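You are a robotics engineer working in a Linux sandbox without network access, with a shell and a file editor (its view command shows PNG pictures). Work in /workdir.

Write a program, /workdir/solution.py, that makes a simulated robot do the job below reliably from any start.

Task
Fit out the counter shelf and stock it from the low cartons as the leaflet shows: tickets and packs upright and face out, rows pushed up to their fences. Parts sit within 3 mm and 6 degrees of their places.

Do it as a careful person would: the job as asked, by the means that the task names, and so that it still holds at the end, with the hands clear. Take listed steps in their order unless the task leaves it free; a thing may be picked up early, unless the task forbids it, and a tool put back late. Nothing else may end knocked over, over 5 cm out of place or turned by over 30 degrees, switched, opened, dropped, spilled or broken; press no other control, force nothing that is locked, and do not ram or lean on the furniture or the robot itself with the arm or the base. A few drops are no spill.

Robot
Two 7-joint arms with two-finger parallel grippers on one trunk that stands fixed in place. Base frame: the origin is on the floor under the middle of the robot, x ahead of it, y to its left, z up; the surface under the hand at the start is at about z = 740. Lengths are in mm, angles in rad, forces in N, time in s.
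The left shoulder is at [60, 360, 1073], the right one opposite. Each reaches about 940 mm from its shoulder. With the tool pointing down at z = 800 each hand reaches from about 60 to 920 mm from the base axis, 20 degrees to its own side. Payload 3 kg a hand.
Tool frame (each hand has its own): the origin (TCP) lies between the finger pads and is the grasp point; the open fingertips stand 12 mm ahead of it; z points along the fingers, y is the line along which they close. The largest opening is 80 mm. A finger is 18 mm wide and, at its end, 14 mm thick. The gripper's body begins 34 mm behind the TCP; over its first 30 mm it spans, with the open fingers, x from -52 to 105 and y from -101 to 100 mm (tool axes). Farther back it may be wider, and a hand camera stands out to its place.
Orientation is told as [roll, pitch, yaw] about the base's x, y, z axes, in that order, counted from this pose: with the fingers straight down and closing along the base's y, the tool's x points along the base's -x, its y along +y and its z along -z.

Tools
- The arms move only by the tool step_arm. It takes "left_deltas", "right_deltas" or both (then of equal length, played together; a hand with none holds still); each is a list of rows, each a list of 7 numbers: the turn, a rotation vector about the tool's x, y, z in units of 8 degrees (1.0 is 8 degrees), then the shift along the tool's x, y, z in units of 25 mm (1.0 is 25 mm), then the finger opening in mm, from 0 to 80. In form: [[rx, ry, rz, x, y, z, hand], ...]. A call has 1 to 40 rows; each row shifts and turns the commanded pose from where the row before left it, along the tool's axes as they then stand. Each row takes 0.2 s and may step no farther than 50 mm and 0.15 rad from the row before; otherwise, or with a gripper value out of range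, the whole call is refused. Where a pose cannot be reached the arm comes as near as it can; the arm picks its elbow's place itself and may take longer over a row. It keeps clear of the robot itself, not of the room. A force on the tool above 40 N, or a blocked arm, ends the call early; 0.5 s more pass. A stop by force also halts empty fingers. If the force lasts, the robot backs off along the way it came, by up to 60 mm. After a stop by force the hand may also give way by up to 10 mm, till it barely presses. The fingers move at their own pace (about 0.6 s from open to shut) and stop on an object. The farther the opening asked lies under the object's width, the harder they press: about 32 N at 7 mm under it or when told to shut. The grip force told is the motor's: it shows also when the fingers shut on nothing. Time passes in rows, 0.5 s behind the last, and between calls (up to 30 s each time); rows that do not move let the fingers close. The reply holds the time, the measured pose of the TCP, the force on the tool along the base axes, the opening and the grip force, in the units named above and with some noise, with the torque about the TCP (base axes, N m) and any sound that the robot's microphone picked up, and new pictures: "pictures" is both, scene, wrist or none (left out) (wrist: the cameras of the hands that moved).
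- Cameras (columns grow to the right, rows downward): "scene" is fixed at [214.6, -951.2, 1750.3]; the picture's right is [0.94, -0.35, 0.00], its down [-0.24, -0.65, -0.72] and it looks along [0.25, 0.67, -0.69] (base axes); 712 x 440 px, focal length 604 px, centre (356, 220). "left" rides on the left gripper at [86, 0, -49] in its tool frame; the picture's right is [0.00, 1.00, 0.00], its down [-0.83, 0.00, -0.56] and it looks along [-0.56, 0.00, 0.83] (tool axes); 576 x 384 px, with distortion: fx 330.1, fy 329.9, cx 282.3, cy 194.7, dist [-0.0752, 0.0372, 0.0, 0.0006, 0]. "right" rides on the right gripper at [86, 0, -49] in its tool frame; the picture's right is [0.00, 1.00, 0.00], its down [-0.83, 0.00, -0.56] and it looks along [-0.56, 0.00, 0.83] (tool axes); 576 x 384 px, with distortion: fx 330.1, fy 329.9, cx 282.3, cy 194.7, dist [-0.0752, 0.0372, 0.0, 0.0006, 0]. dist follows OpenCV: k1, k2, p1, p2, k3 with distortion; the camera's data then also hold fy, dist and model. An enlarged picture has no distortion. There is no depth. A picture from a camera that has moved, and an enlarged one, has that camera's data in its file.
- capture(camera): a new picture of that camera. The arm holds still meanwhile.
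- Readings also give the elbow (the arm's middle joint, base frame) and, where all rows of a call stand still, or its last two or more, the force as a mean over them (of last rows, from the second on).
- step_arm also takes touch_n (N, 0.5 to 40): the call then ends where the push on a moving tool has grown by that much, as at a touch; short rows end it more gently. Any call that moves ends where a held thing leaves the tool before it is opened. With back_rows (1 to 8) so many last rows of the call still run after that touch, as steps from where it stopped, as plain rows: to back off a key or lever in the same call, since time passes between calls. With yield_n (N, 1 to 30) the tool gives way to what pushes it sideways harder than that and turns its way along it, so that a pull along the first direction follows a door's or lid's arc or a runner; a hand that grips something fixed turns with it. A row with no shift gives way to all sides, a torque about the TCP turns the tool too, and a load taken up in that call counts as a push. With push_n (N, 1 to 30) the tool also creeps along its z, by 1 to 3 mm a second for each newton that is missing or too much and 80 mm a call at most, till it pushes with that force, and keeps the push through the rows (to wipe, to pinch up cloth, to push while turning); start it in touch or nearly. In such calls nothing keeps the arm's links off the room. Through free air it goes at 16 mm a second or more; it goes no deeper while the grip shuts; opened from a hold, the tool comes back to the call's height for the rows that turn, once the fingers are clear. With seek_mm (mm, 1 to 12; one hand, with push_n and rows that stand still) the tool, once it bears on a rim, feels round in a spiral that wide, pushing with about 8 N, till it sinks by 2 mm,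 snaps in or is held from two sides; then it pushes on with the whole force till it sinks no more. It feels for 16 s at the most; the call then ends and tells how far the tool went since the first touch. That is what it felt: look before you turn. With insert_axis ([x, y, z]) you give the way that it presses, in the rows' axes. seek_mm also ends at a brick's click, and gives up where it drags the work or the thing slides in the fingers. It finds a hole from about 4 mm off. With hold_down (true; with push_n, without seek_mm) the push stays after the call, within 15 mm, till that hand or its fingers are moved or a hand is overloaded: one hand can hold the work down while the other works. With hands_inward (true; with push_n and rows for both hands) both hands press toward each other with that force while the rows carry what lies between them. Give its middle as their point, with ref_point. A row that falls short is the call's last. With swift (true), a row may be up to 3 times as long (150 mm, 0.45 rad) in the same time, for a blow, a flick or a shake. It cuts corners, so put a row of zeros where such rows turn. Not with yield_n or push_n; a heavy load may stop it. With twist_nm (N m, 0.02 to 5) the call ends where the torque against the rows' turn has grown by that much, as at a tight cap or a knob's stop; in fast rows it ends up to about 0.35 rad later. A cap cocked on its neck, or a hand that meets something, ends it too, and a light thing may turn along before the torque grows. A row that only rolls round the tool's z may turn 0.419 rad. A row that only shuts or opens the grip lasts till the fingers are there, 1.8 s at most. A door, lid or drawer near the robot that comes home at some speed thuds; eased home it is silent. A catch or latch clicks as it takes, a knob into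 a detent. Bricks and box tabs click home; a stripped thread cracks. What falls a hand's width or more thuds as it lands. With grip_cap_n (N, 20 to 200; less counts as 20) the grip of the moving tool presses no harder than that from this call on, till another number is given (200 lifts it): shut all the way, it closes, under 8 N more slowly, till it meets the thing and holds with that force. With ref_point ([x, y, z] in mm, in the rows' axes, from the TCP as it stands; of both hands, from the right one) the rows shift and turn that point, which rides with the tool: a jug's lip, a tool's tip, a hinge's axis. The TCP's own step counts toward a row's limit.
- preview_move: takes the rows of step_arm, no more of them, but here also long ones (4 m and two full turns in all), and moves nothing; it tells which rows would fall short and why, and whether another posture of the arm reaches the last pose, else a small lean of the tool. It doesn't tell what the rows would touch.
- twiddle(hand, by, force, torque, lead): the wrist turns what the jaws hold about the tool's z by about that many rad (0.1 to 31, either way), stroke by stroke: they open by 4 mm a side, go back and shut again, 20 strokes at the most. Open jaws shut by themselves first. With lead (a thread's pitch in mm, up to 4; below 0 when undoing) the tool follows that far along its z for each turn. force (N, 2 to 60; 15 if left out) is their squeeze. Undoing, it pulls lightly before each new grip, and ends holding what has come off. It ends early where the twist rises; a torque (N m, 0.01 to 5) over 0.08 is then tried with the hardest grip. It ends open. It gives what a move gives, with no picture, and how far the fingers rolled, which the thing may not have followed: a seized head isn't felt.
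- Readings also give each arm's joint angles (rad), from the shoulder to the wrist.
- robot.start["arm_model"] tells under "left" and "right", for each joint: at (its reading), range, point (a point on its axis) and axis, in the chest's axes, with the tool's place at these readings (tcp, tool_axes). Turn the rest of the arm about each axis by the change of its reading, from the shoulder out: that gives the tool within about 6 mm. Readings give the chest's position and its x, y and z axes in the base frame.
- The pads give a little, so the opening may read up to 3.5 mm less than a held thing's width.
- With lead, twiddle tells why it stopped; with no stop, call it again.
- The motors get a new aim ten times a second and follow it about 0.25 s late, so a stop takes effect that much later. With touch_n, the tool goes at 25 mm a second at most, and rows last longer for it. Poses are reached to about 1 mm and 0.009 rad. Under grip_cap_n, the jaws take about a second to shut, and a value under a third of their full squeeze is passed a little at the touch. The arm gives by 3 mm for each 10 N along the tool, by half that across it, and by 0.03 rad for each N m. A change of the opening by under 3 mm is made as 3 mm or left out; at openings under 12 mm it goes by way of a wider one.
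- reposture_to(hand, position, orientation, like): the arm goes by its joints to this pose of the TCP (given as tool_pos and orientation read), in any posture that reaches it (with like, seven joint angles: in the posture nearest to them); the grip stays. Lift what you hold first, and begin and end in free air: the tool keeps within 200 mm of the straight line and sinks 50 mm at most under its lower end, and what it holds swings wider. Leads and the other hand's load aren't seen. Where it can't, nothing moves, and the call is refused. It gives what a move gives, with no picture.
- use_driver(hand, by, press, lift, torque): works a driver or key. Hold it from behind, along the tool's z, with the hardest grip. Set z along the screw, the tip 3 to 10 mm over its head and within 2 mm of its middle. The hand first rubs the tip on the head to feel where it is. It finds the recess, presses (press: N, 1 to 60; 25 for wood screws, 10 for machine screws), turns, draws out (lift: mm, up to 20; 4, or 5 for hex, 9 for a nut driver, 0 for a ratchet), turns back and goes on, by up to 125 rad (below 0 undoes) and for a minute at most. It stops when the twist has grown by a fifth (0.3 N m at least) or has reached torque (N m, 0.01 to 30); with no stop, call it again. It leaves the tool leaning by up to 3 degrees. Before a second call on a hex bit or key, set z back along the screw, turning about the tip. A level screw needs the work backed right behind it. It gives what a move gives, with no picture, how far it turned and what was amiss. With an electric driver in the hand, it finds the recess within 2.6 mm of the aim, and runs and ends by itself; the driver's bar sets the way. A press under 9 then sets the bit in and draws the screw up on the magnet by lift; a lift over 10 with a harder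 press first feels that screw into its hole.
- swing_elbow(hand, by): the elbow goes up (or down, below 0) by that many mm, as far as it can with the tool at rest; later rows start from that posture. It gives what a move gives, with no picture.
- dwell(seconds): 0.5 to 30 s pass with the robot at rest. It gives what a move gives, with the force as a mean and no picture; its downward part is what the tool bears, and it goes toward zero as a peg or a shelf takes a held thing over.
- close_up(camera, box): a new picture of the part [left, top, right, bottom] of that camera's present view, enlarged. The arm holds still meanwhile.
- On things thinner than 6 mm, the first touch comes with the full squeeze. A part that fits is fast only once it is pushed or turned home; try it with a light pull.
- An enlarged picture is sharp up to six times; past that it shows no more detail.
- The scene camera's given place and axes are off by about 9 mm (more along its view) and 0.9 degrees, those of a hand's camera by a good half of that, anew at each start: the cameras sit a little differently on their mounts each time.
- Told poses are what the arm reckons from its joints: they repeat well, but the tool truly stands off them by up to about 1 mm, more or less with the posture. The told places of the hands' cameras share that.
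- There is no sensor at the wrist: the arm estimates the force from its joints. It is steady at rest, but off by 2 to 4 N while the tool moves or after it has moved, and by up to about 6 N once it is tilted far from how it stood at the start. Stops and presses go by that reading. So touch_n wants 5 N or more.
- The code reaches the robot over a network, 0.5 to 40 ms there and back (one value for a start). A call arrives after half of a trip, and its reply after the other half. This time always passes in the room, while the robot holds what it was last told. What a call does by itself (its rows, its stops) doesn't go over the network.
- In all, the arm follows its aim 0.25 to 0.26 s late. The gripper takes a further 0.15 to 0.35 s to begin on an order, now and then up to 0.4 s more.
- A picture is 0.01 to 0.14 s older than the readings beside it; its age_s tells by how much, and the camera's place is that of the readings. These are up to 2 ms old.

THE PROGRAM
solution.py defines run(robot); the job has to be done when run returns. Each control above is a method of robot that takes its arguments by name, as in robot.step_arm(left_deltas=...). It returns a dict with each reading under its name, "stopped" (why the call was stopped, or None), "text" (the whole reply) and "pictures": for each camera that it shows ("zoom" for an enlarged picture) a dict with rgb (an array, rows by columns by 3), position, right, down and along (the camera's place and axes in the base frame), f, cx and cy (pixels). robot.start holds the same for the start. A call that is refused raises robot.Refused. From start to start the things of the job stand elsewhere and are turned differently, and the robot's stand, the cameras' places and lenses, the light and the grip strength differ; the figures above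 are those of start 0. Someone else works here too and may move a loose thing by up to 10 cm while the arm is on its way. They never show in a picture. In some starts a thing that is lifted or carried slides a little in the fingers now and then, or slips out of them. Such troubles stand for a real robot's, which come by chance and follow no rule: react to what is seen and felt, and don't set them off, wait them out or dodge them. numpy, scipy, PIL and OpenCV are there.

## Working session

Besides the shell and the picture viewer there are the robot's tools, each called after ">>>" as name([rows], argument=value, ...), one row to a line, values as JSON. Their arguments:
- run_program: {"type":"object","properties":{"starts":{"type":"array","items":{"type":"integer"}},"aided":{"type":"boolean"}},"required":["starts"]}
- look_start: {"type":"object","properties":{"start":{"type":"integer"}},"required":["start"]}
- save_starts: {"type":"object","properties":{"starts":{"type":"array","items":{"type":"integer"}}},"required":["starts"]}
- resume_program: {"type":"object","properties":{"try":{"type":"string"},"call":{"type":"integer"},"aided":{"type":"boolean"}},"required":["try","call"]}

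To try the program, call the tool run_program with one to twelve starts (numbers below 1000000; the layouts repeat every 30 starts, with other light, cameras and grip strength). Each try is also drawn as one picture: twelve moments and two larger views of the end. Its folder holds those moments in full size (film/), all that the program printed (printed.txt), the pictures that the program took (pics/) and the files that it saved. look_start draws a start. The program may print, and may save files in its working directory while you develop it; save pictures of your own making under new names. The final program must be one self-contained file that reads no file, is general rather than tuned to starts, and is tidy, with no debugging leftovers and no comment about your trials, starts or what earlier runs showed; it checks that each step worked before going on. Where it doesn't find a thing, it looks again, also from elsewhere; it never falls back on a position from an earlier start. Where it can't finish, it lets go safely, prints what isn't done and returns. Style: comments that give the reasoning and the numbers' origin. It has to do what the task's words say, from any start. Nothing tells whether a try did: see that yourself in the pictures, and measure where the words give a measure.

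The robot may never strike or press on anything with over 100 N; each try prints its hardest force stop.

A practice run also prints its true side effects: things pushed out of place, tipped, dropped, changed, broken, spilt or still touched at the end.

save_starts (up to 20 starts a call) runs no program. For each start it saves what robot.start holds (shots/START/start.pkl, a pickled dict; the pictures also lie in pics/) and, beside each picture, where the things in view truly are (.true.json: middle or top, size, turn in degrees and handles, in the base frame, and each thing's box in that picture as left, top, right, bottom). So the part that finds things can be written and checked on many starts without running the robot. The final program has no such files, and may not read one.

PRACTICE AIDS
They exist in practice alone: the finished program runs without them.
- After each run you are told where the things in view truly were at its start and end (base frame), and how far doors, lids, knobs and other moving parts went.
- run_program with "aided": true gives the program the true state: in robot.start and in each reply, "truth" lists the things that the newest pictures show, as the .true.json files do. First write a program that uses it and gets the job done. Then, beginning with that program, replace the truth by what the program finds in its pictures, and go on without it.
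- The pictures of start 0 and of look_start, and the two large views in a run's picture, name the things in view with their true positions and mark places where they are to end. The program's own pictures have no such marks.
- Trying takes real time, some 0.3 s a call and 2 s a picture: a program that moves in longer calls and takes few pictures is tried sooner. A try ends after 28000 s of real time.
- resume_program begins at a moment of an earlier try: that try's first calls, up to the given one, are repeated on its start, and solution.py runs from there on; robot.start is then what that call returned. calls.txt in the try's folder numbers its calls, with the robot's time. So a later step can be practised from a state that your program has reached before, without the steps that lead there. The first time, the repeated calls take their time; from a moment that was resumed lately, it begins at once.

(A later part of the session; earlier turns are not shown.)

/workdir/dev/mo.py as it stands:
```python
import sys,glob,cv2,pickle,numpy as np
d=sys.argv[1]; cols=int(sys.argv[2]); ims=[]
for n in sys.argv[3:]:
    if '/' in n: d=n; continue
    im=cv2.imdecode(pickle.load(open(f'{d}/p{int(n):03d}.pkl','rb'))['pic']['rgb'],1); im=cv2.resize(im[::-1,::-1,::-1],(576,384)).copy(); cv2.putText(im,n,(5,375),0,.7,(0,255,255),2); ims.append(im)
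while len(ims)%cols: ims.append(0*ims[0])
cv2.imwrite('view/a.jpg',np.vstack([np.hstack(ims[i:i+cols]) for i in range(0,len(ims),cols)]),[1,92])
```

>>> run_program(starts=[66,69,71], aided=true)

```text
start 66: the program ran to its end; ended at 210 s after 105 calls; force stops 0; side effects: none; picture: runs/045_start66/film.png
truly, at the start (base frame, mm): lane divider middle [363.0, 164.0, 774.0], turned -91.0 degrees; lane divider middle [359.0, -36.0, 774.0], turned -91.0 degrees; lane divider middle [394.0, 163.0, 774.0], turned -91.0 degrees; lane divider middle [390.0, -37.0, 774.0], turned -91.0 degrees; long front fence middle [333.0, 213.0, 767.0], turned -91.0 degrees; blue price ticket middle [296.0, -60.0, 771.0], turned -91.0 degrees; short front fence middle [330.0, 65.0, 767.0], turned -91.0 degrees; yellow price ticket middle [301.0, 190.0, 771.0], turned -91.0 degrees; long front fence middle [327.0, -84.0, 767.0], turned -91.0 degrees; purple price ticket middle [299.0, 65.0, 771.0], turned -91.0 degrees; lavender wipes pack middle [423.0, 395.0, 787.0], turned -88.0 degrees; pocket wipes pack middle [486.0, 396.0, 777.0], turned -91.0 degrees; travel wipes pack middle [549.0, 397.0, 776.0], turned -88.0 degrees; lavender wipes pack middle [612.0, 398.0, 787.0], turned 90.0 degrees; pocket wipes pack middle [674.0, 399.0, 777.0], turned -87.0 degrees; travel wipes pack middle [323.0, -278.0, 776.0], turned -93.0 degrees
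truly, at the end (base frame, mm): lane divider middle [366.0, 164.0, 762.0], turned -91.0 degrees; lane divider middle [357.0, -36.0, 774.0], turned -91.0 degrees; lane divider middle [396.0, 163.0, 774.0], turned -91.0 degrees; lane divider middle [375.0, -38.0, 776.0], turned -91.0 degrees; long front fence middle [333.0, 213.0, 767.0], turned -91.0 degrees; blue price ticket middle [296.0, -60.0, 771.0], turned -91.0 degrees; short front fence middle [330.0, 65.0, 767.0], turned -91.0 degrees; long front fence middle [327.0, -84.0, 767.0], turned -91.0 degrees; purple price ticket middle [299.0, 65.0, 771.0], turned -91.0 degrees; lavender wipes pack middle [423.0, 395.0, 787.0], turned -88.0 degrees; lavender wipes pack middle [612.0, 398.0, 787.0], turned 90.0 degrees; pocket wipes pack middle [674.0, 399.0, 777.0], turned -87.0 degrees; travel wipes pack middle [323.0, -278.0, 776.0], turned -93.0 degrees; lavender wipes pack middle [386.0, -283.0, 787.0], turned -96.0 degrees; pocket wipes pack middle [449.0, -288.0, 777.0], turned 87.0 degrees; travel wipes pack middle [512.0, -292.0, 776.0], turned -95.0 degrees
36 divider 75.0 204.0 drop
  L47 0.38/0.00 [372 163 768] [174  -2  94] err [ 6 -1  6] y-1 t70
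53 divider 75.0 204.0 the fingers did not get round it
  L64 0.44/0.00 [373 163 794] [ -1   0 -80] err [ 7 -1 32] y-1 t70
67 divider 75.0 204.0 the fingertips did not come down on it
FAILED the fingertips did not come down on it
80 divider 75.0 56.0 drop
  L93 0.52/0.00 [371 -37 784] [ -1   0 -40] err [-4  1  8] y-1 t35
93 divider 75.0 56.0 there is no room to take it
  L104 0.63/0.00 [371 -37 783] [179   1  39] err [-4  1  7] y-1 t35
104 divider 75.0 56.0 there is no room to take it
FAILED there is no room to take it

start 69: the program ran to its end; ended at 229 s after 119 calls; force stops 1, the hardest at 40 N; side effects: none; picture: runs/045_start69/film.png
truly, at the start (base frame, mm): lane divider middle [463.0, 157.0, 774.0], turned -90.0 degrees; lane divider middle [462.0, -43.0, 774.0], turned -90.0 degrees; lane divider middle [494.0, 156.0, 774.0], turned -90.0 degrees; lane divider middle [493.0, -44.0, 774.0], turned -90.0 degrees; long front fence middle [432.0, 206.0, 767.0], turned -90.0 degrees; blue price ticket middle [400.0, -68.0, 771.0], turned -90.0 degrees; short front fence middle [432.0, 57.0, 767.0], turned -90.0 degrees; yellow price ticket middle [401.0, 182.0, 771.0], turned -90.0 degrees; long front fence middle [431.0, -92.0, 767.0], turned -90.0 degrees; purple price ticket middle [401.0, 57.0, 771.0], turned -90.0 degrees; lavender wipes pack middle [442.0, 386.0, 787.0], turned -87.0 degrees; pocket wipes pack middle [505.0, 388.0, 777.0], turned -90.0 degrees; travel wipes pack middle [568.0, 390.0, 776.0], turned -87.0 degrees; lavender wipes pack middle [631.0, 392.0, 787.0], turned 91.0 degrees; pocket wipes pack middle [694.0, 394.0, 777.0], turned -86.0 degrees; travel wipes pack middle [468.0, -303.0, 776.0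], turned -82.0 degrees
truly, at the end (base frame, mm): lane divider middle [442.0, 156.0, 775.0], turned -90.0 degrees; lane divider middle [461.0, -43.0, 774.0], turned -90.0 degrees; lane divider middle [524.0, 201.0, 761.0], turned -90.0 degrees; lane divider middle [492.0, -43.0, 774.0], turned -90.0 degrees; long front fence middle [427.0, 205.0, 767.0], turned -90.0 degrees; blue price ticket middle [399.0, -69.0, 771.0], turned -90.0 degrees; short front fence middle [428.0, 56.0, 767.0], turned -90.0 degrees; yellow price ticket middle [397.0, 181.0, 771.0], turned -90.0 degrees; long front fence middle [430.0, -93.0, 767.0], turned -90.0 degrees; purple price ticket middle [398.0, 56.0, 771.0], turned -90.0 degrees; lavender wipes pack middle [631.0, 392.0, 787.0], turned 91.0 degrees; pocket wipes pack middle [694.0, 394.0, 777.0], turned -86.0 degrees; travel wipes pack middle [468.0, -303.0, 776.0], turned -82.0 degrees; lavender wipes pack middle [531.0, -296.0, 787.0], turned -86.0 degrees; pocket wipes pack middle [594.0, -289.0, 777.0], turned 97.0 degrees; travel wipes pack middle [656.0, -282.0, 776.0], turned -85.0 degrees
36 divider 75.0 204.0 drop
  L47 0.82/0.00 [520 157 765] [ 0  0 74] err [2 1 2] y0 t77
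52 divider 75.0 204.0 it could not be dragged
  L63 0.67/0.00 [528 201 767] [   0    0 -124] err [1 0 5] y0 t58
67 divider 75.0 204.0 the fingers did not close on it
FAILED the fingers did not close on it
78 divider 75.0 56.0 drop
  L89 0.72/0.00 [526 201 765] [-180   -1  -61] err [ 83  45 -10] y0 t41
  L99 0.69/0.31 [526 201 765] [ 0  1 60] err [2 0 4] y0 t61
103 divider 75.0 56.0 the fingers did not close on it
  L114 0.67/0.30 [525 202 765] [-180    0  -60] err [1 1 4] y0 t61
118 divider 75.0 56.0 the fingers did not close on it
FAILED the fingers did not close on it

start 71: the program ran to its end; ended at 803 s after 440 calls; force stops 0; side effects: none; picture: runs/045_start71/film.png
truly, at the start (base frame, mm): lane divider middle [517.0, 237.0, 774.0], turned -93.0 degrees; lane divider middle [507.0, 38.0, 774.0], turned -93.0 degrees; lane divider middle [548.0, 236.0, 774.0], turned -93.0 degrees; lane divider middle [538.0, 36.0, 774.0], turned -93.0 degrees; long front fence middle [489.0, 288.0, 767.0], turned -93.0 degrees; blue price ticket middle [443.0, 16.0, 771.0], turned -93.0 degrees; short front fence middle [481.0, 139.0, 767.0], turned -93.0 degrees; yellow price ticket middle [456.0, 265.0, 771.0], turned -93.0 degrees; long front fence middle [473.0, -10.0, 767.0], turned -93.0 degrees; purple price ticket middle [450.0, 141.0, 771.0], turned -93.0 degrees; lavender wipes pack middle [593.0, 481.0, 787.0], turned -76.0 degrees; pocket wipes pack middle [654.0, 494.0, 777.0], turned -79.0 degrees; travel wipes pack middle [716.0, 508.0, 776.0], turned -76.0 degrees; lavender wipes pack middle [777.0, 522.0, 787.0], turned 102.0 degrees; pocket wipes pack middle [839.0, 535.0, 777.0], turned -75.0 degrees; travel wipes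 pack middle [533.0, -187.0, 776.0], turned -92.0 degrees
truly, at the end (base frame, mm): lane divider middle [692.0, 354.0, 784.0], turned 0.0 degrees; lane divider middle [505.0, 36.0, 775.0], turned -91.0 degrees; lane divider middle [693.0, 206.0, 784.0], turned 0.0 degrees; lane divider middle [693.0, 94.0, 784.0], turned 0.0 degrees; long front fence middle [477.0, 287.0, 765.0], turned -91.0 degrees; blue price ticket middle [418.0, 16.0, 741.0], turned -92.0 degrees; short front fence middle [492.0, 137.0, 767.0], turned -91.0 degrees; yellow price ticket middle [463.0, 240.0, 771.0], turned -91.0 degrees; long front fence middle [488.0, -11.0, 769.0], turned -91.0 degrees; purple price ticket middle [462.0, 136.0, 771.0], turned -91.0 degrees; lavender wipes pack middle [593.0, 481.0, 787.0], turned -76.0 degrees; pocket wipes pack middle [654.0, 494.0, 777.0], turned -79.0 degrees; travel wipes pack middle [716.0, 508.0, 776.0], turned -76.0 degrees; lavender wipes pack middle [777.0, 522.0, 787.0], turned 102.0 degrees; pocket wipes pack middle [839.0, 535.0, 777.0], turned -75.0 degrees; travel wipes pack middle [533.0, -187.0, 776.0], turned -92.0 degrees
36 divider 75.0 204.0 drop
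  L47 0.59/0.00 [500 240 778] [ -3   0 -40] err [0 1 3] y-3 t41
  L60 0.58/0.18 [499 210 777] [ -3   0 -39] err [1 2 2] y-3 t41
82 divider 75.0 204.0 there is no room to take it
125 divider 75.0 56.0 drop
  L136 0.89/0.00 [568 236 767] [-6  1 78] err [0 1 3] y-6 t80
203 divider 75.0 -56.0 drop
  L214 0.58/0.00 [524  38 784] [177   0 140] err [2 1 8] y-3 t35
  L227 0.62/0.23 [520   8 779] [-3  0 35] err [0 1 3] y-3 t35
250 divider 75.0 -56.0 there is no room to take it
319 divider 75.0 -204.0 it was not found
358 divider 75.0 -204.0 drop
  L371 0.64/0.00 [483  39 777] [ -2   0 138] err [0 1 2] y-3 t41
375 divider 75.0 -204.0 the fingers did not close on it
FAILED the fingers did not close on it
386 long fence -2.1 130.0 drop
  L397 0.09/0.09 [438 345 761] [-141    0   32] err [-39  58  -4] y-1 t30
  L407 0.15/0.10 [586 309 769] [ 1  0 15] err [109  22   4] y-1 t30
  L417 0.08/0.06 [470 520 756] [101   0 -88] err [ -7 233  -9] y-1 t30
  L427 0.16/0.16 [440 134 782] [165   0  14] err [-48 145  13] y-1 t5
  L439 0.09/0.08 [237 345 793] [ 1  0 12] err [-240   58   28] y-1 t30
439 long fence -2.1 130.0 it is lost
FAILED it is lost
```

```bash
cd /workdir; sed -n '/#47 /,/#54 /p' runs/045_start66/log.txt | cut -c1-200; echo; sed -n '/#47 /,/#53 /p;/#63 /,/#68 /p' runs/045_start69/log.txt | cut -c1-230; echo;  sed -n '/#60 /,/#84 /p' runs/045_start71/log.txt | cut -c1-200
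```

```text
   #47 t90.2 l n1 [359.0, 53.1, 911.6] [-0.002, 0.6, -1.569] F[0.3, 1.0, -0.3] w79.5/80 g0.0 {'pictures': 'wrist'} 
  L47 0.38/0.00 [372 163 768] [174  -2  94] err [ 6 -1  6] y-1 t70
way [-0.1 -1.  -0. ] [-1.   0.1 -0.1] -0.37
way [-0.1 -1.  -0. ] [ 1.  -0.1  0.1] -0.54
way [0.1 1.  0. ] [-1.   0.1 -0.1] -0.37
way [0.1 1.  0. ] [ 1.  -0.1  0.1] -0.54
   #48 t96.0 l n17 [373.5, 163.9, 869.8] [-0.003, -0.003, -0.098] F[-0.2, -0.9, 1.5] w37.3/37 g0.0  
   #49 t99.8 l n2 [372.4, 164.3, 789.4] [-0.001, -0.003, -0.099] F[-0.6, -0.1, 1.4] w37.3/37 g0.1 {'touch_n': 7} 
   #50 t101.6 l n13 [373.6, 164.2, 782.2] [0.002, 0.004, -0.099] F[-0.1, 0.1, 2.2] w37.3/37 g0.2 {'touch_n': 5} stopped in row 6 (left hand): the force on the tool changed by as much as was asked; the
   #51 t102.5 l n2 [372.9, 165.0, 851.7] [-0.002, 0.004, -0.1] F[1.5, -0.2, 0.2] w37.3/37 g0.2  
   #52 t106.2 l n14 [374.6, 191.4, 839.2] [0.07, 0.04, -1.668] F[-0.4, 1.1, 1.3] w64.4/64 g0.0  
   #53 t108.6 l n2 [374.1, 191.0, 803.9] [0.065, 0.04, -1.668] F[0.0, 1.3, 5.0] w64.4/64 g0.0 {'touch_n': 7} stopped in row 2 (left hand): the force on the tool changed by as much as was asked; the co
TROUBLE the fingers did not get round it
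===== divider 75.0 204.0
   #54 t110.7 l n8 [374.3, 192.0, 899.8] [0.07, 0.038, -1.667] F[-0.2, 0.8, 0.3] w64.4/64 g0.0  

   #47 t88.2 l n1 [493.5, 40.8, 904.9] [0.0, 0.602, -1.569] F[0.5, -0.6, -0.5] w80.0/80 g0.2 {'pictures': 'wrist'} 
  L47 0.82/0.00 [520 157 765] [ 0  0 74] err [2 1 2] y0 t77
way [0. 1. 0.] [ 1.  -0.   0.3] -0.32
way [0. 1. 0.] [-1.   0.  -0.3] -0.77
way [-0. -1. -0.] [ 1.  -0.   0.3] -0.32
way [-0. -1. -0.] [-1.   0.  -0.3] -0.77
   #48 t95.2 l n18 [518.0, 155.8, 869.6] [-0.007, 0.0, -0.005] F[-0.5, -0.2, 0.5] w37.4/37 g0.1  
   #49 t99.1 l n2 [517.7, 156.0, 784.5] [-0.002, -0.002, 0.0] F[-0.8, -0.6, 1.7] w37.4/37 g0.1 {'touch_n': 7} 
   #50 t100.6 l n13 [518.2, 155.7, 779.6] [0.0, 0.0, 0.0] F[0.0, -1.0, -0.1] w37.4/37 g0.1 {'touch_n': 5} stopped in row 5 (left hand): the force on the tool changed by as much as was asked; the commanded pose now lies on the row'
   #51 t107.4 l n31 [563.7, 234.3, 780.4] [0.0, 0.0, 0.0] F[-0.6, 0.0, 0.4] w37.4/37 g0.2 {'push_n': 5} stopped in row 31 (left hand): the force on the tool passed its limit at 40 N (the readings are from after the stop); the comm
   #52 t109.2 l n6 [563.3, 233.8, 800.2] [0.0, 0.0, 0.0] F[-1.5, 0.1, -0.2] w37.4/37 g0.0  
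TROUBLE it could not be dragged
===== divider 75.0 204.0
   #53 t111.5 l n9 [563.3, 234.6, 898.8] [-0.002, -0.002, 0.0] F[0.4, 0.0, -0.2] w37.4/37 g0.0  
   #63 t126.3 l n1 [516.4, 41.1, 905.0] [-0.002, 0.597, -1.571] F[0.0, 0.0, -0.9] w80.0/80 g0.1 {'pictures': 'wrist'} 
  L63 0.67/0.00 [528 201 767] [   0    0 -124] err [1 0 5] y0 t58
way [0. 1. 0.] [-0.8  0.  -0.6] -0.63
way [0. 1. 0.] [ 0.8 -0.   0.6] -0.3
way [-0. -1. -0.] [-0.8  0.  -0.6] -0.63
way [-0. -1. -0.] [ 0.8 -0.   0.6] -0.3
   #64 t130.9 l n8 [550.8, 241.3, 827.2] [0.002, -0.002, -1.576] F[-0.3, -0.3, 0.5] w21.8/22 g0.0  
   #65 t133.8 l n12 [551.3, 241.0, 781.6] [0.002, 0.0, -1.576] F[0.4, 0.7, 1.8] w21.6/22 g0.1 {'touch_n': 6} 
   #66 t138.5 l n21 [503.5, 241.5, 790.6] [-0.007, -0.002, -1.576] F[-0.5, 0.1, 0.4] w21.8/22 g0.2 {'touch_n': 8} 
   #67 t139.8 l n2 [503.4, 241.4, 790.6] [-0.007, -0.002, -1.576] F[-0.6, -0.4, 0.8] w0.0/0 g22.2 {'grip_cap_n': 200} 
TROUBLE the fingers did not close on it
   #68 t142.3 l n10 [502.6, 240.7, 899.8] [-0.007, -0.002, -1.576] F[-1.6, -0.6, -0.2] w4.0/4 g0.1  

   #60 t115.0 l n1 [479.4, 122.4, 901.8] [0.005, 0.595, -1.571] F[-1.2, 0.3, 2.0] w79.9/80 g0.0 {'pictures': 'wrist'} 
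  L60 0.58/0.18 [499 210 777] [ -3   0 -39] err [1 2 2] y-3 t41
way [ 0.  1. -0.] [-0.6  0.   0.8] -0.3
way [ 0.  1. -0.] [ 0.6 -0.  -0.8] -0.49
way [-0. -1.  0.] [-0.6  0.   0.8] -0.3
way [-0. -1.  0.] [ 0.6 -0.  -0.8] -0.49
   #61 t119.0 l n8 [480.3, 203.9, 841.3] [0.002, 0.0, -1.616] F[-0.8, -0.3, 0.2] w22.2/22 g0.1  
   #62 t121.9 l n12 [481.1, 204.4, 796.4] [0.002, 0.002, -1.616] F[1.2, -0.5, 2.4] w22.2/22 g0.7 {'touch_n': 6} 
   #63 t125.2 l n14 [516.4, 202.9, 794.4] [-0.002, -0.007, -1.616] F[-1.7, 1.8, 0.0] w22.2/22 g0.0 {'touch_n': 8} 
   #64 t126.5 l n2 [515.9, 203.2, 794.6] [-0.002, -0.007, -1.618] F[-2.4, 1.6, 0.0] w4.1/0 g40.0 {'grip_cap_n': 200} 
   #65 t127.8 l n4 [515.5, 203.4, 874.8] [-0.002, -0.007, -1.616] F[-1.8, -0.2, -0.8] w4.1/0 g40.3  
   #66 t128.8 l n2 [517.3, 232.5, 874.3] [0.0, 0.002, -1.618] F[0.0, 0.2, 0.3] w4.1/0 g39.9  
   #67 t132.1 l n3 [516.5, 232.8, 808.3] [-0.002, -0.005, -1.627] F[0.7, 0.0, 1.1] w4.1/0 g40.0 {'touch_n': 7} 
   #68 t134.4 l n10 [517.1, 232.5, 795.0] [0.001, 0.0, -1.618] F[-1.0, 1.0, 1.8] w4.1/0 g40.3 {'touch_n': 5.5} stopped in row 9 (left hand): the force on the tool changed by as much as was asked; the 
touch [ 0.35 -0.37  1.55]
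   #69 t135.6 l n2 [517.1, 232.5, 795.0] [0.0, 0.0, -1.618] F[-0.8, 0.8, 1.0] w11.8/12 g0.2  
   #70 t137.5 l n7 [516.2, 232.5, 836.9] [0.0, 0.0, -1.618] F[-1.6, 0.3, 0.6] w11.8/12 g0.2  
   #71 t139.6 l n8 [515.6, 191.0, 902.1] [0.01, 0.595, -1.564] F[-1.7, 0.7, 0.8] w79.9/80 g0.1  
   #72 t140.3 l n1 [515.5, 191.3, 902.0] [0.01, 0.593, -1.566] F[-1.6, 0.6, 0.9] w79.9/80 g0.0 {'pictures': 'wrist'} 
   #73 t141.8 l n5 [634.2, 191.2, 900.3] [-0.001, 0.597, -1.571] F[-1.2, 0.4, 0.6] w79.9/80 g0.0  
   #74 t142.5 l n1 [634.0, 191.0, 900.5] [0.0, 0.597, -1.571] F[-1.1, 0.3, 0.8] w79.9/80 g0.1 {'pictures': 'wrist'} 
   #75 t144.3 l n6 [515.4, 261.6, 902.5] [-0.002, 0.6, -1.574] F[-0.9, -0.5, 1.9] w79.9/80 g0.1  
   #76 t145.0 l n1 [515.6, 261.4, 902.4] [-0.003, 0.6, -1.576] F[-1.0, -0.5, 2.0] w79.9/80 g0.1 {'pictures': 'wrist'} 
   #77 t146.7 l n6 [394.1, 191.0, 901.3] [0.0, 0.593, -1.576] F[0.1, 0.6, 0.8] w79.9/80 g0.1  
   #78 t147.4 l n1 [394.3, 191.2, 901.3] [0.0, 0.593, -1.576] F[0.1, 0.6, 0.6] w79.9/80 g0.0 {'pictures': 'wrist'} 
   #79 t149.2 l n6 [515.0, 121.6, 901.8] [0.004, 0.6, -1.565] F[-1.4, 0.0, 0.2] w79.9/80 g0.1  
   #80 t149.9 l n1 [515.1, 121.6, 901.6] [0.005, 0.6, -1.565] F[-1.2, 0.0, 0.2] w79.9/80 g0.1 {'pictures': 'wrist'} 
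  L80 0.62/0.21 [517 239 775] [177   0   0] err [0 2 1] y-3 t0
way [-0. -1. -0.] [ 0. -0.  1.] -0.39
way [-0. -1. -0.] [-0.  0. -1.] -0.55
way [0. 1. 0.] [ 0. -0.  1.] -0.39
way [0. 1. 0.] [-0.  0. -1.] -0.55
   #81 t152.4 l n4 [512.3, 190.2, 855.8] [0.003, 0.595, -1.614] F[-1.1, 0.3, 1.5] w79.9/80 g0.0  
   #82 t153.1 l n1 [512.3, 190.6, 856.0] [0.002, 0.595, -1.616] F[-0.1, 0.6, 1.7] w79.9/80 g0.0 {'pictures': 'wrist'} 
see divider 82 0.5 [517.16 236.82 799.29] -2.6 err [ 0.16 -0.18 -2.71] yaw -3.0 tilt 0
TROUBLE there is no room to take it
===== divider 75.0 204.0
   #83 t154.8 l n4 [511.9, 190.9, 898.9] [0.002, 0.595, -1.616] F[-0.8, 0.3, 0.0] w79.9/80 g0.1  
   #84 t155.5 l n1 [515.7, 191.3, 902.1] [0.004, 0.594, -1.567] F[-0.7, 0.4, -0.4] w79.9/80 g0.1  
```

```bash
cd /workdir && python3 dev/mo.py runs/045_start66 3 39 41 runs/045_start69 39 runs/045_start71 74 389 391
```

```text
(no output)
```

View /workdir/view/a.jpg

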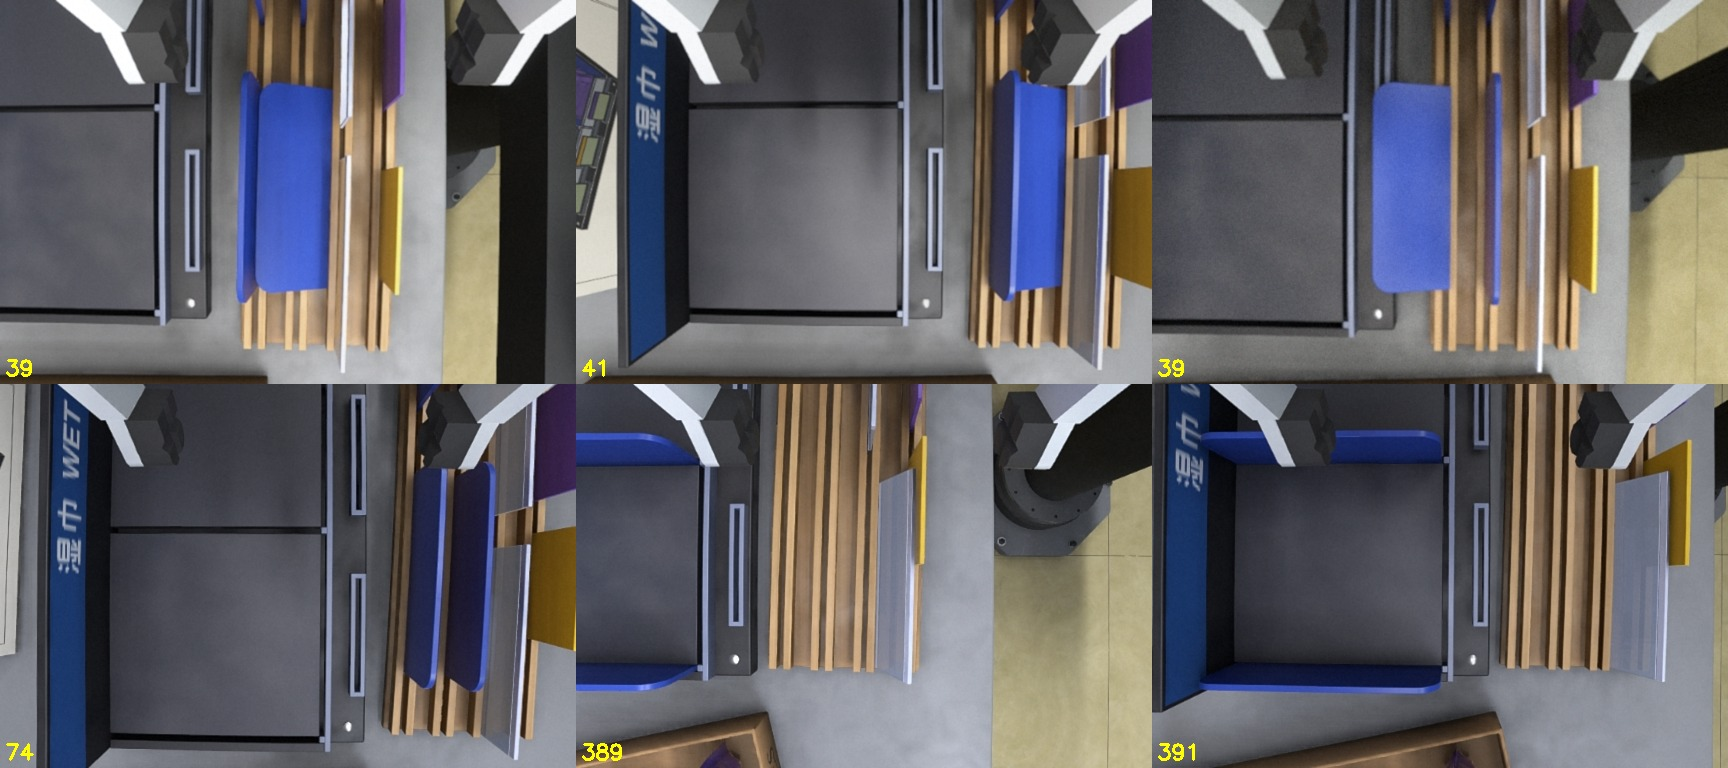

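```bash
cd /workdir && sed -n '/#214 /,/#220 /p' runs/045_start71/log.txt | grep -v ^way | cut -c1-150; sed -n '/#250 /,/#376 /p' runs/045_start71/log.txt | grep -v "^way" | grep -v "w79\|w80" | cut -c1-150 | head -70; cat dev/ev5.py dev/load.py
```

```text
   #214 t388.0 l n1 [506.0, -78.7, 901.9] [0.004, 0.595, -1.569] F[-1.1, 1.1, 1.7] w79.9/80 g0.0 {'pictures': 'wrist'} 
  L214 0.58/0.00 [524  38 784] [177   0 140] err [2 1 8] y-3 t35
   #215 t392.3 l n8 [547.1, 131.2, 836.6] [0.0, 0.002, -1.616] F[-2.3, 0.3, 1.7] w21.5/22 g0.1  
   #216 t395.2 l n12 [547.4, 131.1, 790.1] [0.0, 0.002, -1.616] F[-0.6, -0.1, 1.9] w21.5/22 g0.0 {'touch_n': 6} 
   #217 t399.1 l n17 [543.7, 93.1, 799.1] [0.0, 0.002, -1.616] F[-0.8, -0.7, -0.8] w21.5/22 g0.0 {'touch_n': 8} 
   #218 t401.4 l n9 [539.0, -9.6, 902.3] [0.007, 0.59, -1.569] F[-0.8, 0.9, 0.8] w79.9/80 g0.2  
   #219 t402.1 l n1 [539.1, -9.1, 902.4] [0.007, 0.59, -1.569] F[-0.8, 0.9, 0.9] w79.9/80 g0.1 {'pictures': 'wrist'} 
   #220 t403.7 l n5 [659.9, -10.2, 900.7] [0.001, 0.599, -1.574] F[-0.5, 0.3, 1.3] w79.9/80 g0.2  
see divider 250 0.45 [504.33  36.53 798.07] -2.6 err [ 0.33 -0.47 -3.93] yaw -3.0 tilt 0
TROUBLE there is no room to take it
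===== divider 75.0 -56.0
  L261 0.56/0.21 [504  39 774] [177   1   0] err [0 2 0] y-3 t0
see divider 263 0.48 [504.32  36.4  798.34] -2.5 err [ 0.32 -0.6  -3.66] yaw -3.0 tilt 0
placed 265 0.48 [-0.01 -0.09  0.  ] err [ 0.3  -0.69 -3.66] yaw -3.0 tilt 0
placed 267 0.46 [-2.03  3.76  0.  ] err [-1.54  3.24 -3.66] yaw -3.0 tilt 0
GAUGE divider -0.0 5.0
see divider 269 0.57 [531.67  36.54 802.  ] -2.6 err [-1.33  1.54  0.  ] yaw -3.0 tilt 4
see divider 271 0.59 [531.61  36.66 802.  ] -2.6 err [-1.39  1.66  0.  ] yaw -3.0 tilt 4
   #272 t478.6 l n7 [532.5, 49.7, 856.4] [0.0, -0.003, -1.618] F[-0.2, 0.2, 0.1] w13.3/13 g0.0  
   #273 t481.8 l n2 [531.3, 49.7, 787.4] [0.0, -0.002, -1.62] F[-1.4, 0.3, 2.0] w13.3/13 g0.0 {'touch_n': 8} 
   #274 t483.1 l n2 [531.5, 50.1, 787.6] [0.0, -0.002, -1.618] F[-1.0, 0.6, 1.7] w4.1/0 g39.8 {'grip_cap_n': 200} 
   #275 t484.4 l n4 [531.8, 50.2, 802.8] [0.0, -0.002, -1.618] F[-0.9, 0.5, -0.2] w4.1/0 g39.7  
   #276 t485.7 l n3 [531.9, 49.8, 868.1] [0.0, -0.002, -1.618] F[0.2, -0.7, -0.7] w4.1/0 g39.2  
   #277 t488.6 l n12 [672.4, 93.9, 868.5] [0.004, -0.002, 0.0] F[-2.0, -0.2, 0.8] w4.1/0 g40.1  
   #278 t491.0 l n1 [671.8, 93.8, 825.1] [0.0, 0.0, 0.005] F[-0.2, 0.2, 1.3] w4.1/0 g39.7 {'touch_n': 8} 
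   #279 t491.7 l n1 [671.7, 93.8, 824.9] [-0.004, 0.002, 0.005] F[-0.2, 0.6, 0.8] w4.1/0 g40.0 {'pictures': 'wrist'} 
HELD carried 279 divider [-1.16  0.21 -0.38] tilt 0
   #280 t493.0 l n2 [677.9, 94.5, 813.6] [0.004, -0.002, -0.004] F[0.3, -0.5, 0.2] w4.1/0 g39.5 {'touch_n': 7} 
   #281 t495.6 l n10 [678.1, 94.4, 797.6] [0.004, -0.004, -0.004] F[-0.6, 0.3, 0.9] w4.1/0 g39.7 {'touch_n': 5.5} stopped in row 10 (left hand): the f
touch [ 0.34  0.29 -0.58]
   #282 t496.9 l n2 [678.1, 94.5, 797.7] [-0.002, -0.002, 0.004] F[-1.1, 0.3, 0.7] w11.8/12 g0.1  
   #283 t498.8 l n7 [677.2, 94.5, 839.7] [-0.002, -0.002, 0.004] F[-0.8, 0.4, 0.6] w11.8/12 g0.1  
placed 285 0.41 [0.06 0.31 0.  ] err [-0.85  1.41  0.43] yaw 90.0 tilt 0
placed 287 0.26 [-0.07 -0.32  0.  ] err [-0.22  1.29  0.43] yaw 90.0 tilt 0
GAUGE divider 0.1 0.3
===== divider 75.0 -204.0
   #289 reposture_to [-0.141, -0.374, -0.485, 2.477, -0.204, 1.016, -1.29]
see divider 291 0.48 [500.51  38.37 803.39] -2.6 err [0.51 0.37 1.39] yaw -3.0 tilt 0
see divider 293 0.45 [500.76  38.44 803.39] -2.6 err [0.76 0.44 1.39] yaw -3.0 tilt 0
   #295 reposture_to [-0.127, -0.387, -0.503, 2.485, -0.218, 1.009, -1.285]
   #299 reposture_to [-0.155, -0.387, -0.476, 2.492, -0.206, 1.005, -1.283]
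see divider 301 0.46 [500.39  38.24 802.  ] -2.6 err [0.39 0.24 0.  ] yaw -3.0 tilt 0
   #303 reposture_to [-0.136, -0.387, -0.496, 2.484, -0.213, 1.014, -1.283]
   #307 reposture_to [-0.161, -0.375, -0.471, 2.487, -0.195, 0.998, -1.299]
see divider 309 0.47 [500.49  38.45 802.  ] -2.5 err [0.49 0.45 0.  ] yaw -3.0 tilt 0
see divider 311 0.3 [435.91  48.28 802.  ] -2.7 None
   #313 reposture_to [-0.162, -0.391, -0.471, 2.489, -0.211, 1.014, -1.285]
   #317 reposture_to [-0.14, -0.386, -0.489, 2.485, -0.213, 1.005, -1.283]
see divider 319 0.42 [500.6  38.2 802. ] -2.5 err [0.6 0.2 0. ] yaw -3.0 tilt 0
TROUBLE it was not found
===== divider 75.0 -204.0
   #322 reposture_to [-0.154, -0.387, -0.478, 2.487, -0.206, 1.014, -1.293]
  L332 0.37/0.17 [499  38 776] [177   0  -2] err [-1  0  2] y-3 t0
see divider 334 0.44 [500.3   40.15 799.94] -2.5 err [ 0.3   2.15 -2.06] yaw -3.0 tilt 0
placed 336 0.4 [-0.14 -0.03  0.  ] err [ 0.16  2.13 -2.06] yaw -3.0 tilt 0
placed 338 0.43 [-0.99 -0.05  0.  ] err [-0.7   2.15 -2.06] yaw -3.0 tilt 0
GAUGE divider -0.1 2.2
   #340 reposture_to [-0.18, -0.387, -0.456, 2.499, -0.194, 0.997, -1.299]
see divider 342 0.52 [500.54  38.   802.09] -2.6 err [0.54 0.   0.09] yaw -3.0 tilt 0
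   #344 reposture_to [-0.148, -0.384, -0.478, 2.482, -0.208, 1.014, -1.293]
   #348 reposture_to [-0.143, -0.377, -0.487, 2.489, -0.202, 0.997, -1.29]
see divider 350 0.47 [500.46  38.14 802.  ] -2.6 err [0.46 0.14 0.  ] yaw -3.0 tilt 0
see divider 352 0.49 [500.52  38.23 802.  ] -2.5 err [0.52 0.23 0.  ] yaw -3.0 tilt 0
   #353 t646.3 r n7 [497.8, 23.2, 856.5] [0.0, -0.005, 1.526] F[0.8, -0.4, -1.7] w13.3/13 g0.1  
   #354 t649.5 r n2 [499.1, 23.6, 788.8] [0.0, -0.003, 1.526] F[1.8, -1.7, -0.9] w13.3/13 g0.0 {'touch_n': 8} 
   #355 t650.8 r n2 [499.1, 23.7, 788.8] [0.002, 0.005, 1.526] F[1.2, -1.3, -0.7] w4.1/0 g40.1 {'grip_cap_n': 200} 
   #356 t652.1 r n4 [499.7, 23.2, 803.7] [0.002, 0.005, 1.526] F[1.6, 0.4, -0.5] w4.1/0 g40.3  
   #357 t653.2 r n3 [499.3, 22.5, 864.1] [-0.07, 0.002, 1.523] F[-0.1, -2.1, -2.5] w4.1/0 g40.2  
   #358 t654.8 r n3 [499.3, 22.7, 864.2] [-0.072, 0.002, 1.523] F[-0.3, -2.1, -1.9] w11.8/12 g0.0  
TROUBLE drop
===== divider 75.0 -204.0
   #359 t656.1 r n4 [499.3, 23.0, 900.6] [-0.07, 0.002, 1.523] F[0.6, -0.9, -2.3] w11.8/12 g0.1  
   #360 t660.3 r n18 [397.3, -619.9, 1050.4] [-0.001, -0.002, 0.801] F[0.5, 0.2, 0.2] w11.8/12 g0.0  
   #361 reposture_to [-0.143, -0.393, -0.49, 2.491, -0.213, 1.009, -1.288]
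  L371 0.64/0.00 [483  39 777] [ -2   0 138] err [0 1 2] y-3 t41
   #372 t680.1 l n8 [464.4, 37.8, 840.4] [0.0, 0.0, -1.611] F[-0.8, 1.0, 1.5] w21.5/22 g0.1  
   #373 t683.0 l n12 [465.1, 37.6, 797.0] [0.002, 0.0, -1.609] F[0.5, 0.8, 3.5] w21.8/22 g0.6 {'touch_n': 6} 
   #374 t686.5 l n15 [500.0, 36.9, 795.8] [0.0, 0.0, -1.611] F[-1.1, 0.7, 1.0] w21.8/22 g0.5 {'touch_n': 8} 
exec(open('/workdir/dev/load.py').read())
import time
CASES=[('020_start11',204),('024_start66',330),('024_start67',130),('024_start68',68),('024_start71',106),('024_start69',508),('024_start70',75),('024_start73',36),('024_start71',390),('024_start72',447),('024_start73',527),('024_start67',425),('024_start71',578),('024_start74',503)]
NM={'divider':'lane','long fence':'long','short fence':'short'}
def draw(p,kind,f,col):
    c=np.reshape(np.meshgrid(*[(-1,1)]*3),(3,8)).T; px=p.project(f(c*[kind.thickness/2,kind.length/2,kind.height/2]))
    for i in range(8):
        for j in range(i):
            if np.sum(c[i]!=c[j])==1: cv2.line(p.im,tuple(np.int32(px[i]*8)),tuple(np.int32(px[j]*8)),col,1,cv2.LINE_AA,3)
if __name__=='__main__':
  ims=[]
  for d,n in [CASES[int(i)] for i in sys.argv[1:]] or CASES:
    d='runs/'+d; st=pickle.load(open(f'{d}/state{n}.pk','rb')); kind=[k for k in KINDS if k.name==st['kind']][0]
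    ps=[load(d,n+k) for k in (8,10,12,14,16)]
    t0=time.time(); F=poses_of(ps,kind,0,[[k for k in KINDS if k.name==nm][0].box(ps[0].arm.shelf@Frame(o,a)) for nm,o,a in st['placed']]); dt=time.time()-t0
    T={tuple(t['centre']):t for p in ps for t in p.k['truth'] if t['name'].startswith(NM.get(kind.name,kind.name.split()[0]))}
    print(d,n,kind.name,round(dt,1))
    p=ps[0]; p.im=p.rgb.astype(np.uint8)
    for (s,f),col in zip(F[:3],((255,0,0),(0,255,0),(0,255,255))):
        t=min(T.values(),key=lambda t:np.linalg.norm(t['centre']-f.origin)) if T else None
        print('   ',round(s,2),f.origin.round(),Rotation.from_matrix(f.axes).as_euler('ZXY',True).round(),t and ((f.origin-t['centre']).round(1),t['yaw']+90,t['tilt']))
        draw(p,kind,f,col)
    ims.append(p.im[::-1,::-1])
  sheet(ims,3)
import pickle,glob,sys,types
import numpy as np,cv2
np.set_printoptions(precision=2,suppress=True,linewidth=200)
for f in sorted(glob.glob('/workdir/src/*.py')): exec(compile(open(f).read(),f,'exec'))
def load(d,n):
    k=pickle.load(open(f'{d}/p{int(n):03d}.pkl','rb')); data=dict(k['pic']); data['rgb']=cv2.imdecode(data['rgb'],1)
    a=types.SimpleNamespace(name=k['arm'],side=1 if k['arm']=='left' else -1,mount=k['mount'],bleed=k['bleed'],shelf=k['shelf'] and Frame(*k['shelf']),width=k['read'][k['arm']+'_grip_width'],cast=k.get('cast'))
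    p=Picture(data,a); p.k=k
    if a.cast is None and int(n)>24: a.cast=cast_of(d,a.name)
    return p
def index(d): return pickle.load(open(d+'/index.pk','rb'))
def sheet(ims,cols,name='view/a.jpg'):
    h=max(i.shape[0] for i in ims); w=max(i.shape[1] for i in ims)
    ims=[np.pad(np.clip(i if i.ndim==3 else np.dstack([i]*3),0,255).astype(np.uint8),((0,h-i.shape[0]+2),(0,w-i.shape[1]+2),(0,0))) for i in ims]
    while len(ims)%cols: ims.append(0*ims[0])
    cv2.imwrite(name,np.vstack([np.hstack(ims[i:i+cols]) for i in range(0,len(ims),cols)])[...,::-1],[1,92])
import functools
@functools.lru_cache(None)
def cast_of(d,h):
    P=[p for p in [load(d,f[-7:-4]) for f in sorted(glob.glob(d+'/p*.pkl'))[:10]] if p.arm.name==h]; p=P[4]
    v,ok=p.sample(p.rgb,p.arm.shelf(grid(np.arange(10,140,5.),np.arange(-200,200,5.)))); m=np.median(v[ok],0); return m/m[1]/DECK_TINT
```

```bash
cd /workdir && for f in $(grep -l "left the tool" runs/0[0-3]*/log.txt); do echo $f; grep -m2 "left the tool" $f | cut -c1-110; done 2>/dev/null | head -50
```

```text
runs/009_start4/log.txt
   #157 t213.6 r n7 [440.0, -130.2, 833.2] [0.0, -0.002, 1.571] F[4.0, 2.0, -1.6] w0.0/0 g34.0  stopped in row
runs/010_start4/log.txt
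   #14 t222.3 r n5 [441.0, -131.6, 880.2] [0.002, -0.003, 1.571] F[4.4, 1.6, -0.6] w0.0/0 g34.4  stopped in ro
runs/012_start4/log.txt
   #7 t221.4 l n2 [388.5, 331.5, 843.2] [0.003, 0.0, -1.323] F[-1.7, -0.6, 1.6] w0.0/0 g0.5 {'grip_cap_n': 20}
   #38 t269.0 l n2 [450.0, 343.3, 823.0] [-0.005, 0.002, -1.382] F[0.2, -0.5, 0.0] w0.0/0 g32.3 {'grip_cap_n':
runs/015_start16/log.txt
   #105 t203.2 l n8 [343.1, 200.1, 872.2] [0.002, -0.005, -1.517] F[1.2, -0.3, -0.3] w0.0/0 g18.3  head pan, t
TROUBLE the left arm was stopped: stopped in row 3 (left hand): the held thing left the tool; the commanded po
runs/017_start11/log.txt
   #240 t427.3 l n10 [642.9, 59.3, 925.3] [0.005, -0.003, -1.566] F[0.6, 1.1, 0.4] w24.1/0 g0.0  stopped in ro
TROUBLE the left arm was stopped: stopped in row 3 (left hand): the held thing left the tool; the commanded po
runs/017_start62/log.txt
   #52 t94.8 l n16 [436.8, 266.8, 886.2] [-0.002, -0.002, -1.466] F[-0.7, -0.8, 0.1] w0.0/0 g29.5  stopped in 
TROUBLE the left arm was stopped: stopped in row 3 (left hand): the held thing left the tool; the commanded po
runs/021_start4/log.txt
   #365 t685.0 l n4 [355.0, -326.7, 894.3] [0.002, 0.0, -1.564] F[-1.2, -1.6, -0.9] w27.9/0 g0.0  stopped in r
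runs/024_start67/log.txt
   #490 t946.1 r n4 [533.7, -231.0, 884.1] [-0.002, 0.0, -1.511] F[-1.0, -0.4, -0.8] w25.9/0 g0.0  stopped in 
runs/024_start68/log.txt
   #339 t660.7 l n8 [379.7, 121.4, 862.8] [0.005, -0.004, -1.608] F[-0.9, 3.8, 0.1] w0.0/0 g21.9  stopped in r
runs/024_start71/log.txt
   #390 t797.2 l n4 [714.2, 507.6, 905.2] [0.003, 0.002, -1.33] F[-0.2, -0.1, 1.3] w30.7/0 g0.1  stopped in ro
runs/024_start73/log.txt
   #268 t554.7 l n3 [401.2, 282.9, 864.4] [0.002, -0.002, -1.627] F[0.8, -0.4, -1.1] w0.0/0 g17.4  stopped in 
   #527 t979.8 l n5 [519.8, 488.9, 909.0] [-0.004, 0.003, -1.678] F[-0.5, -0.2, 0.4] w0.0/0 g13.6  heard: thud
```

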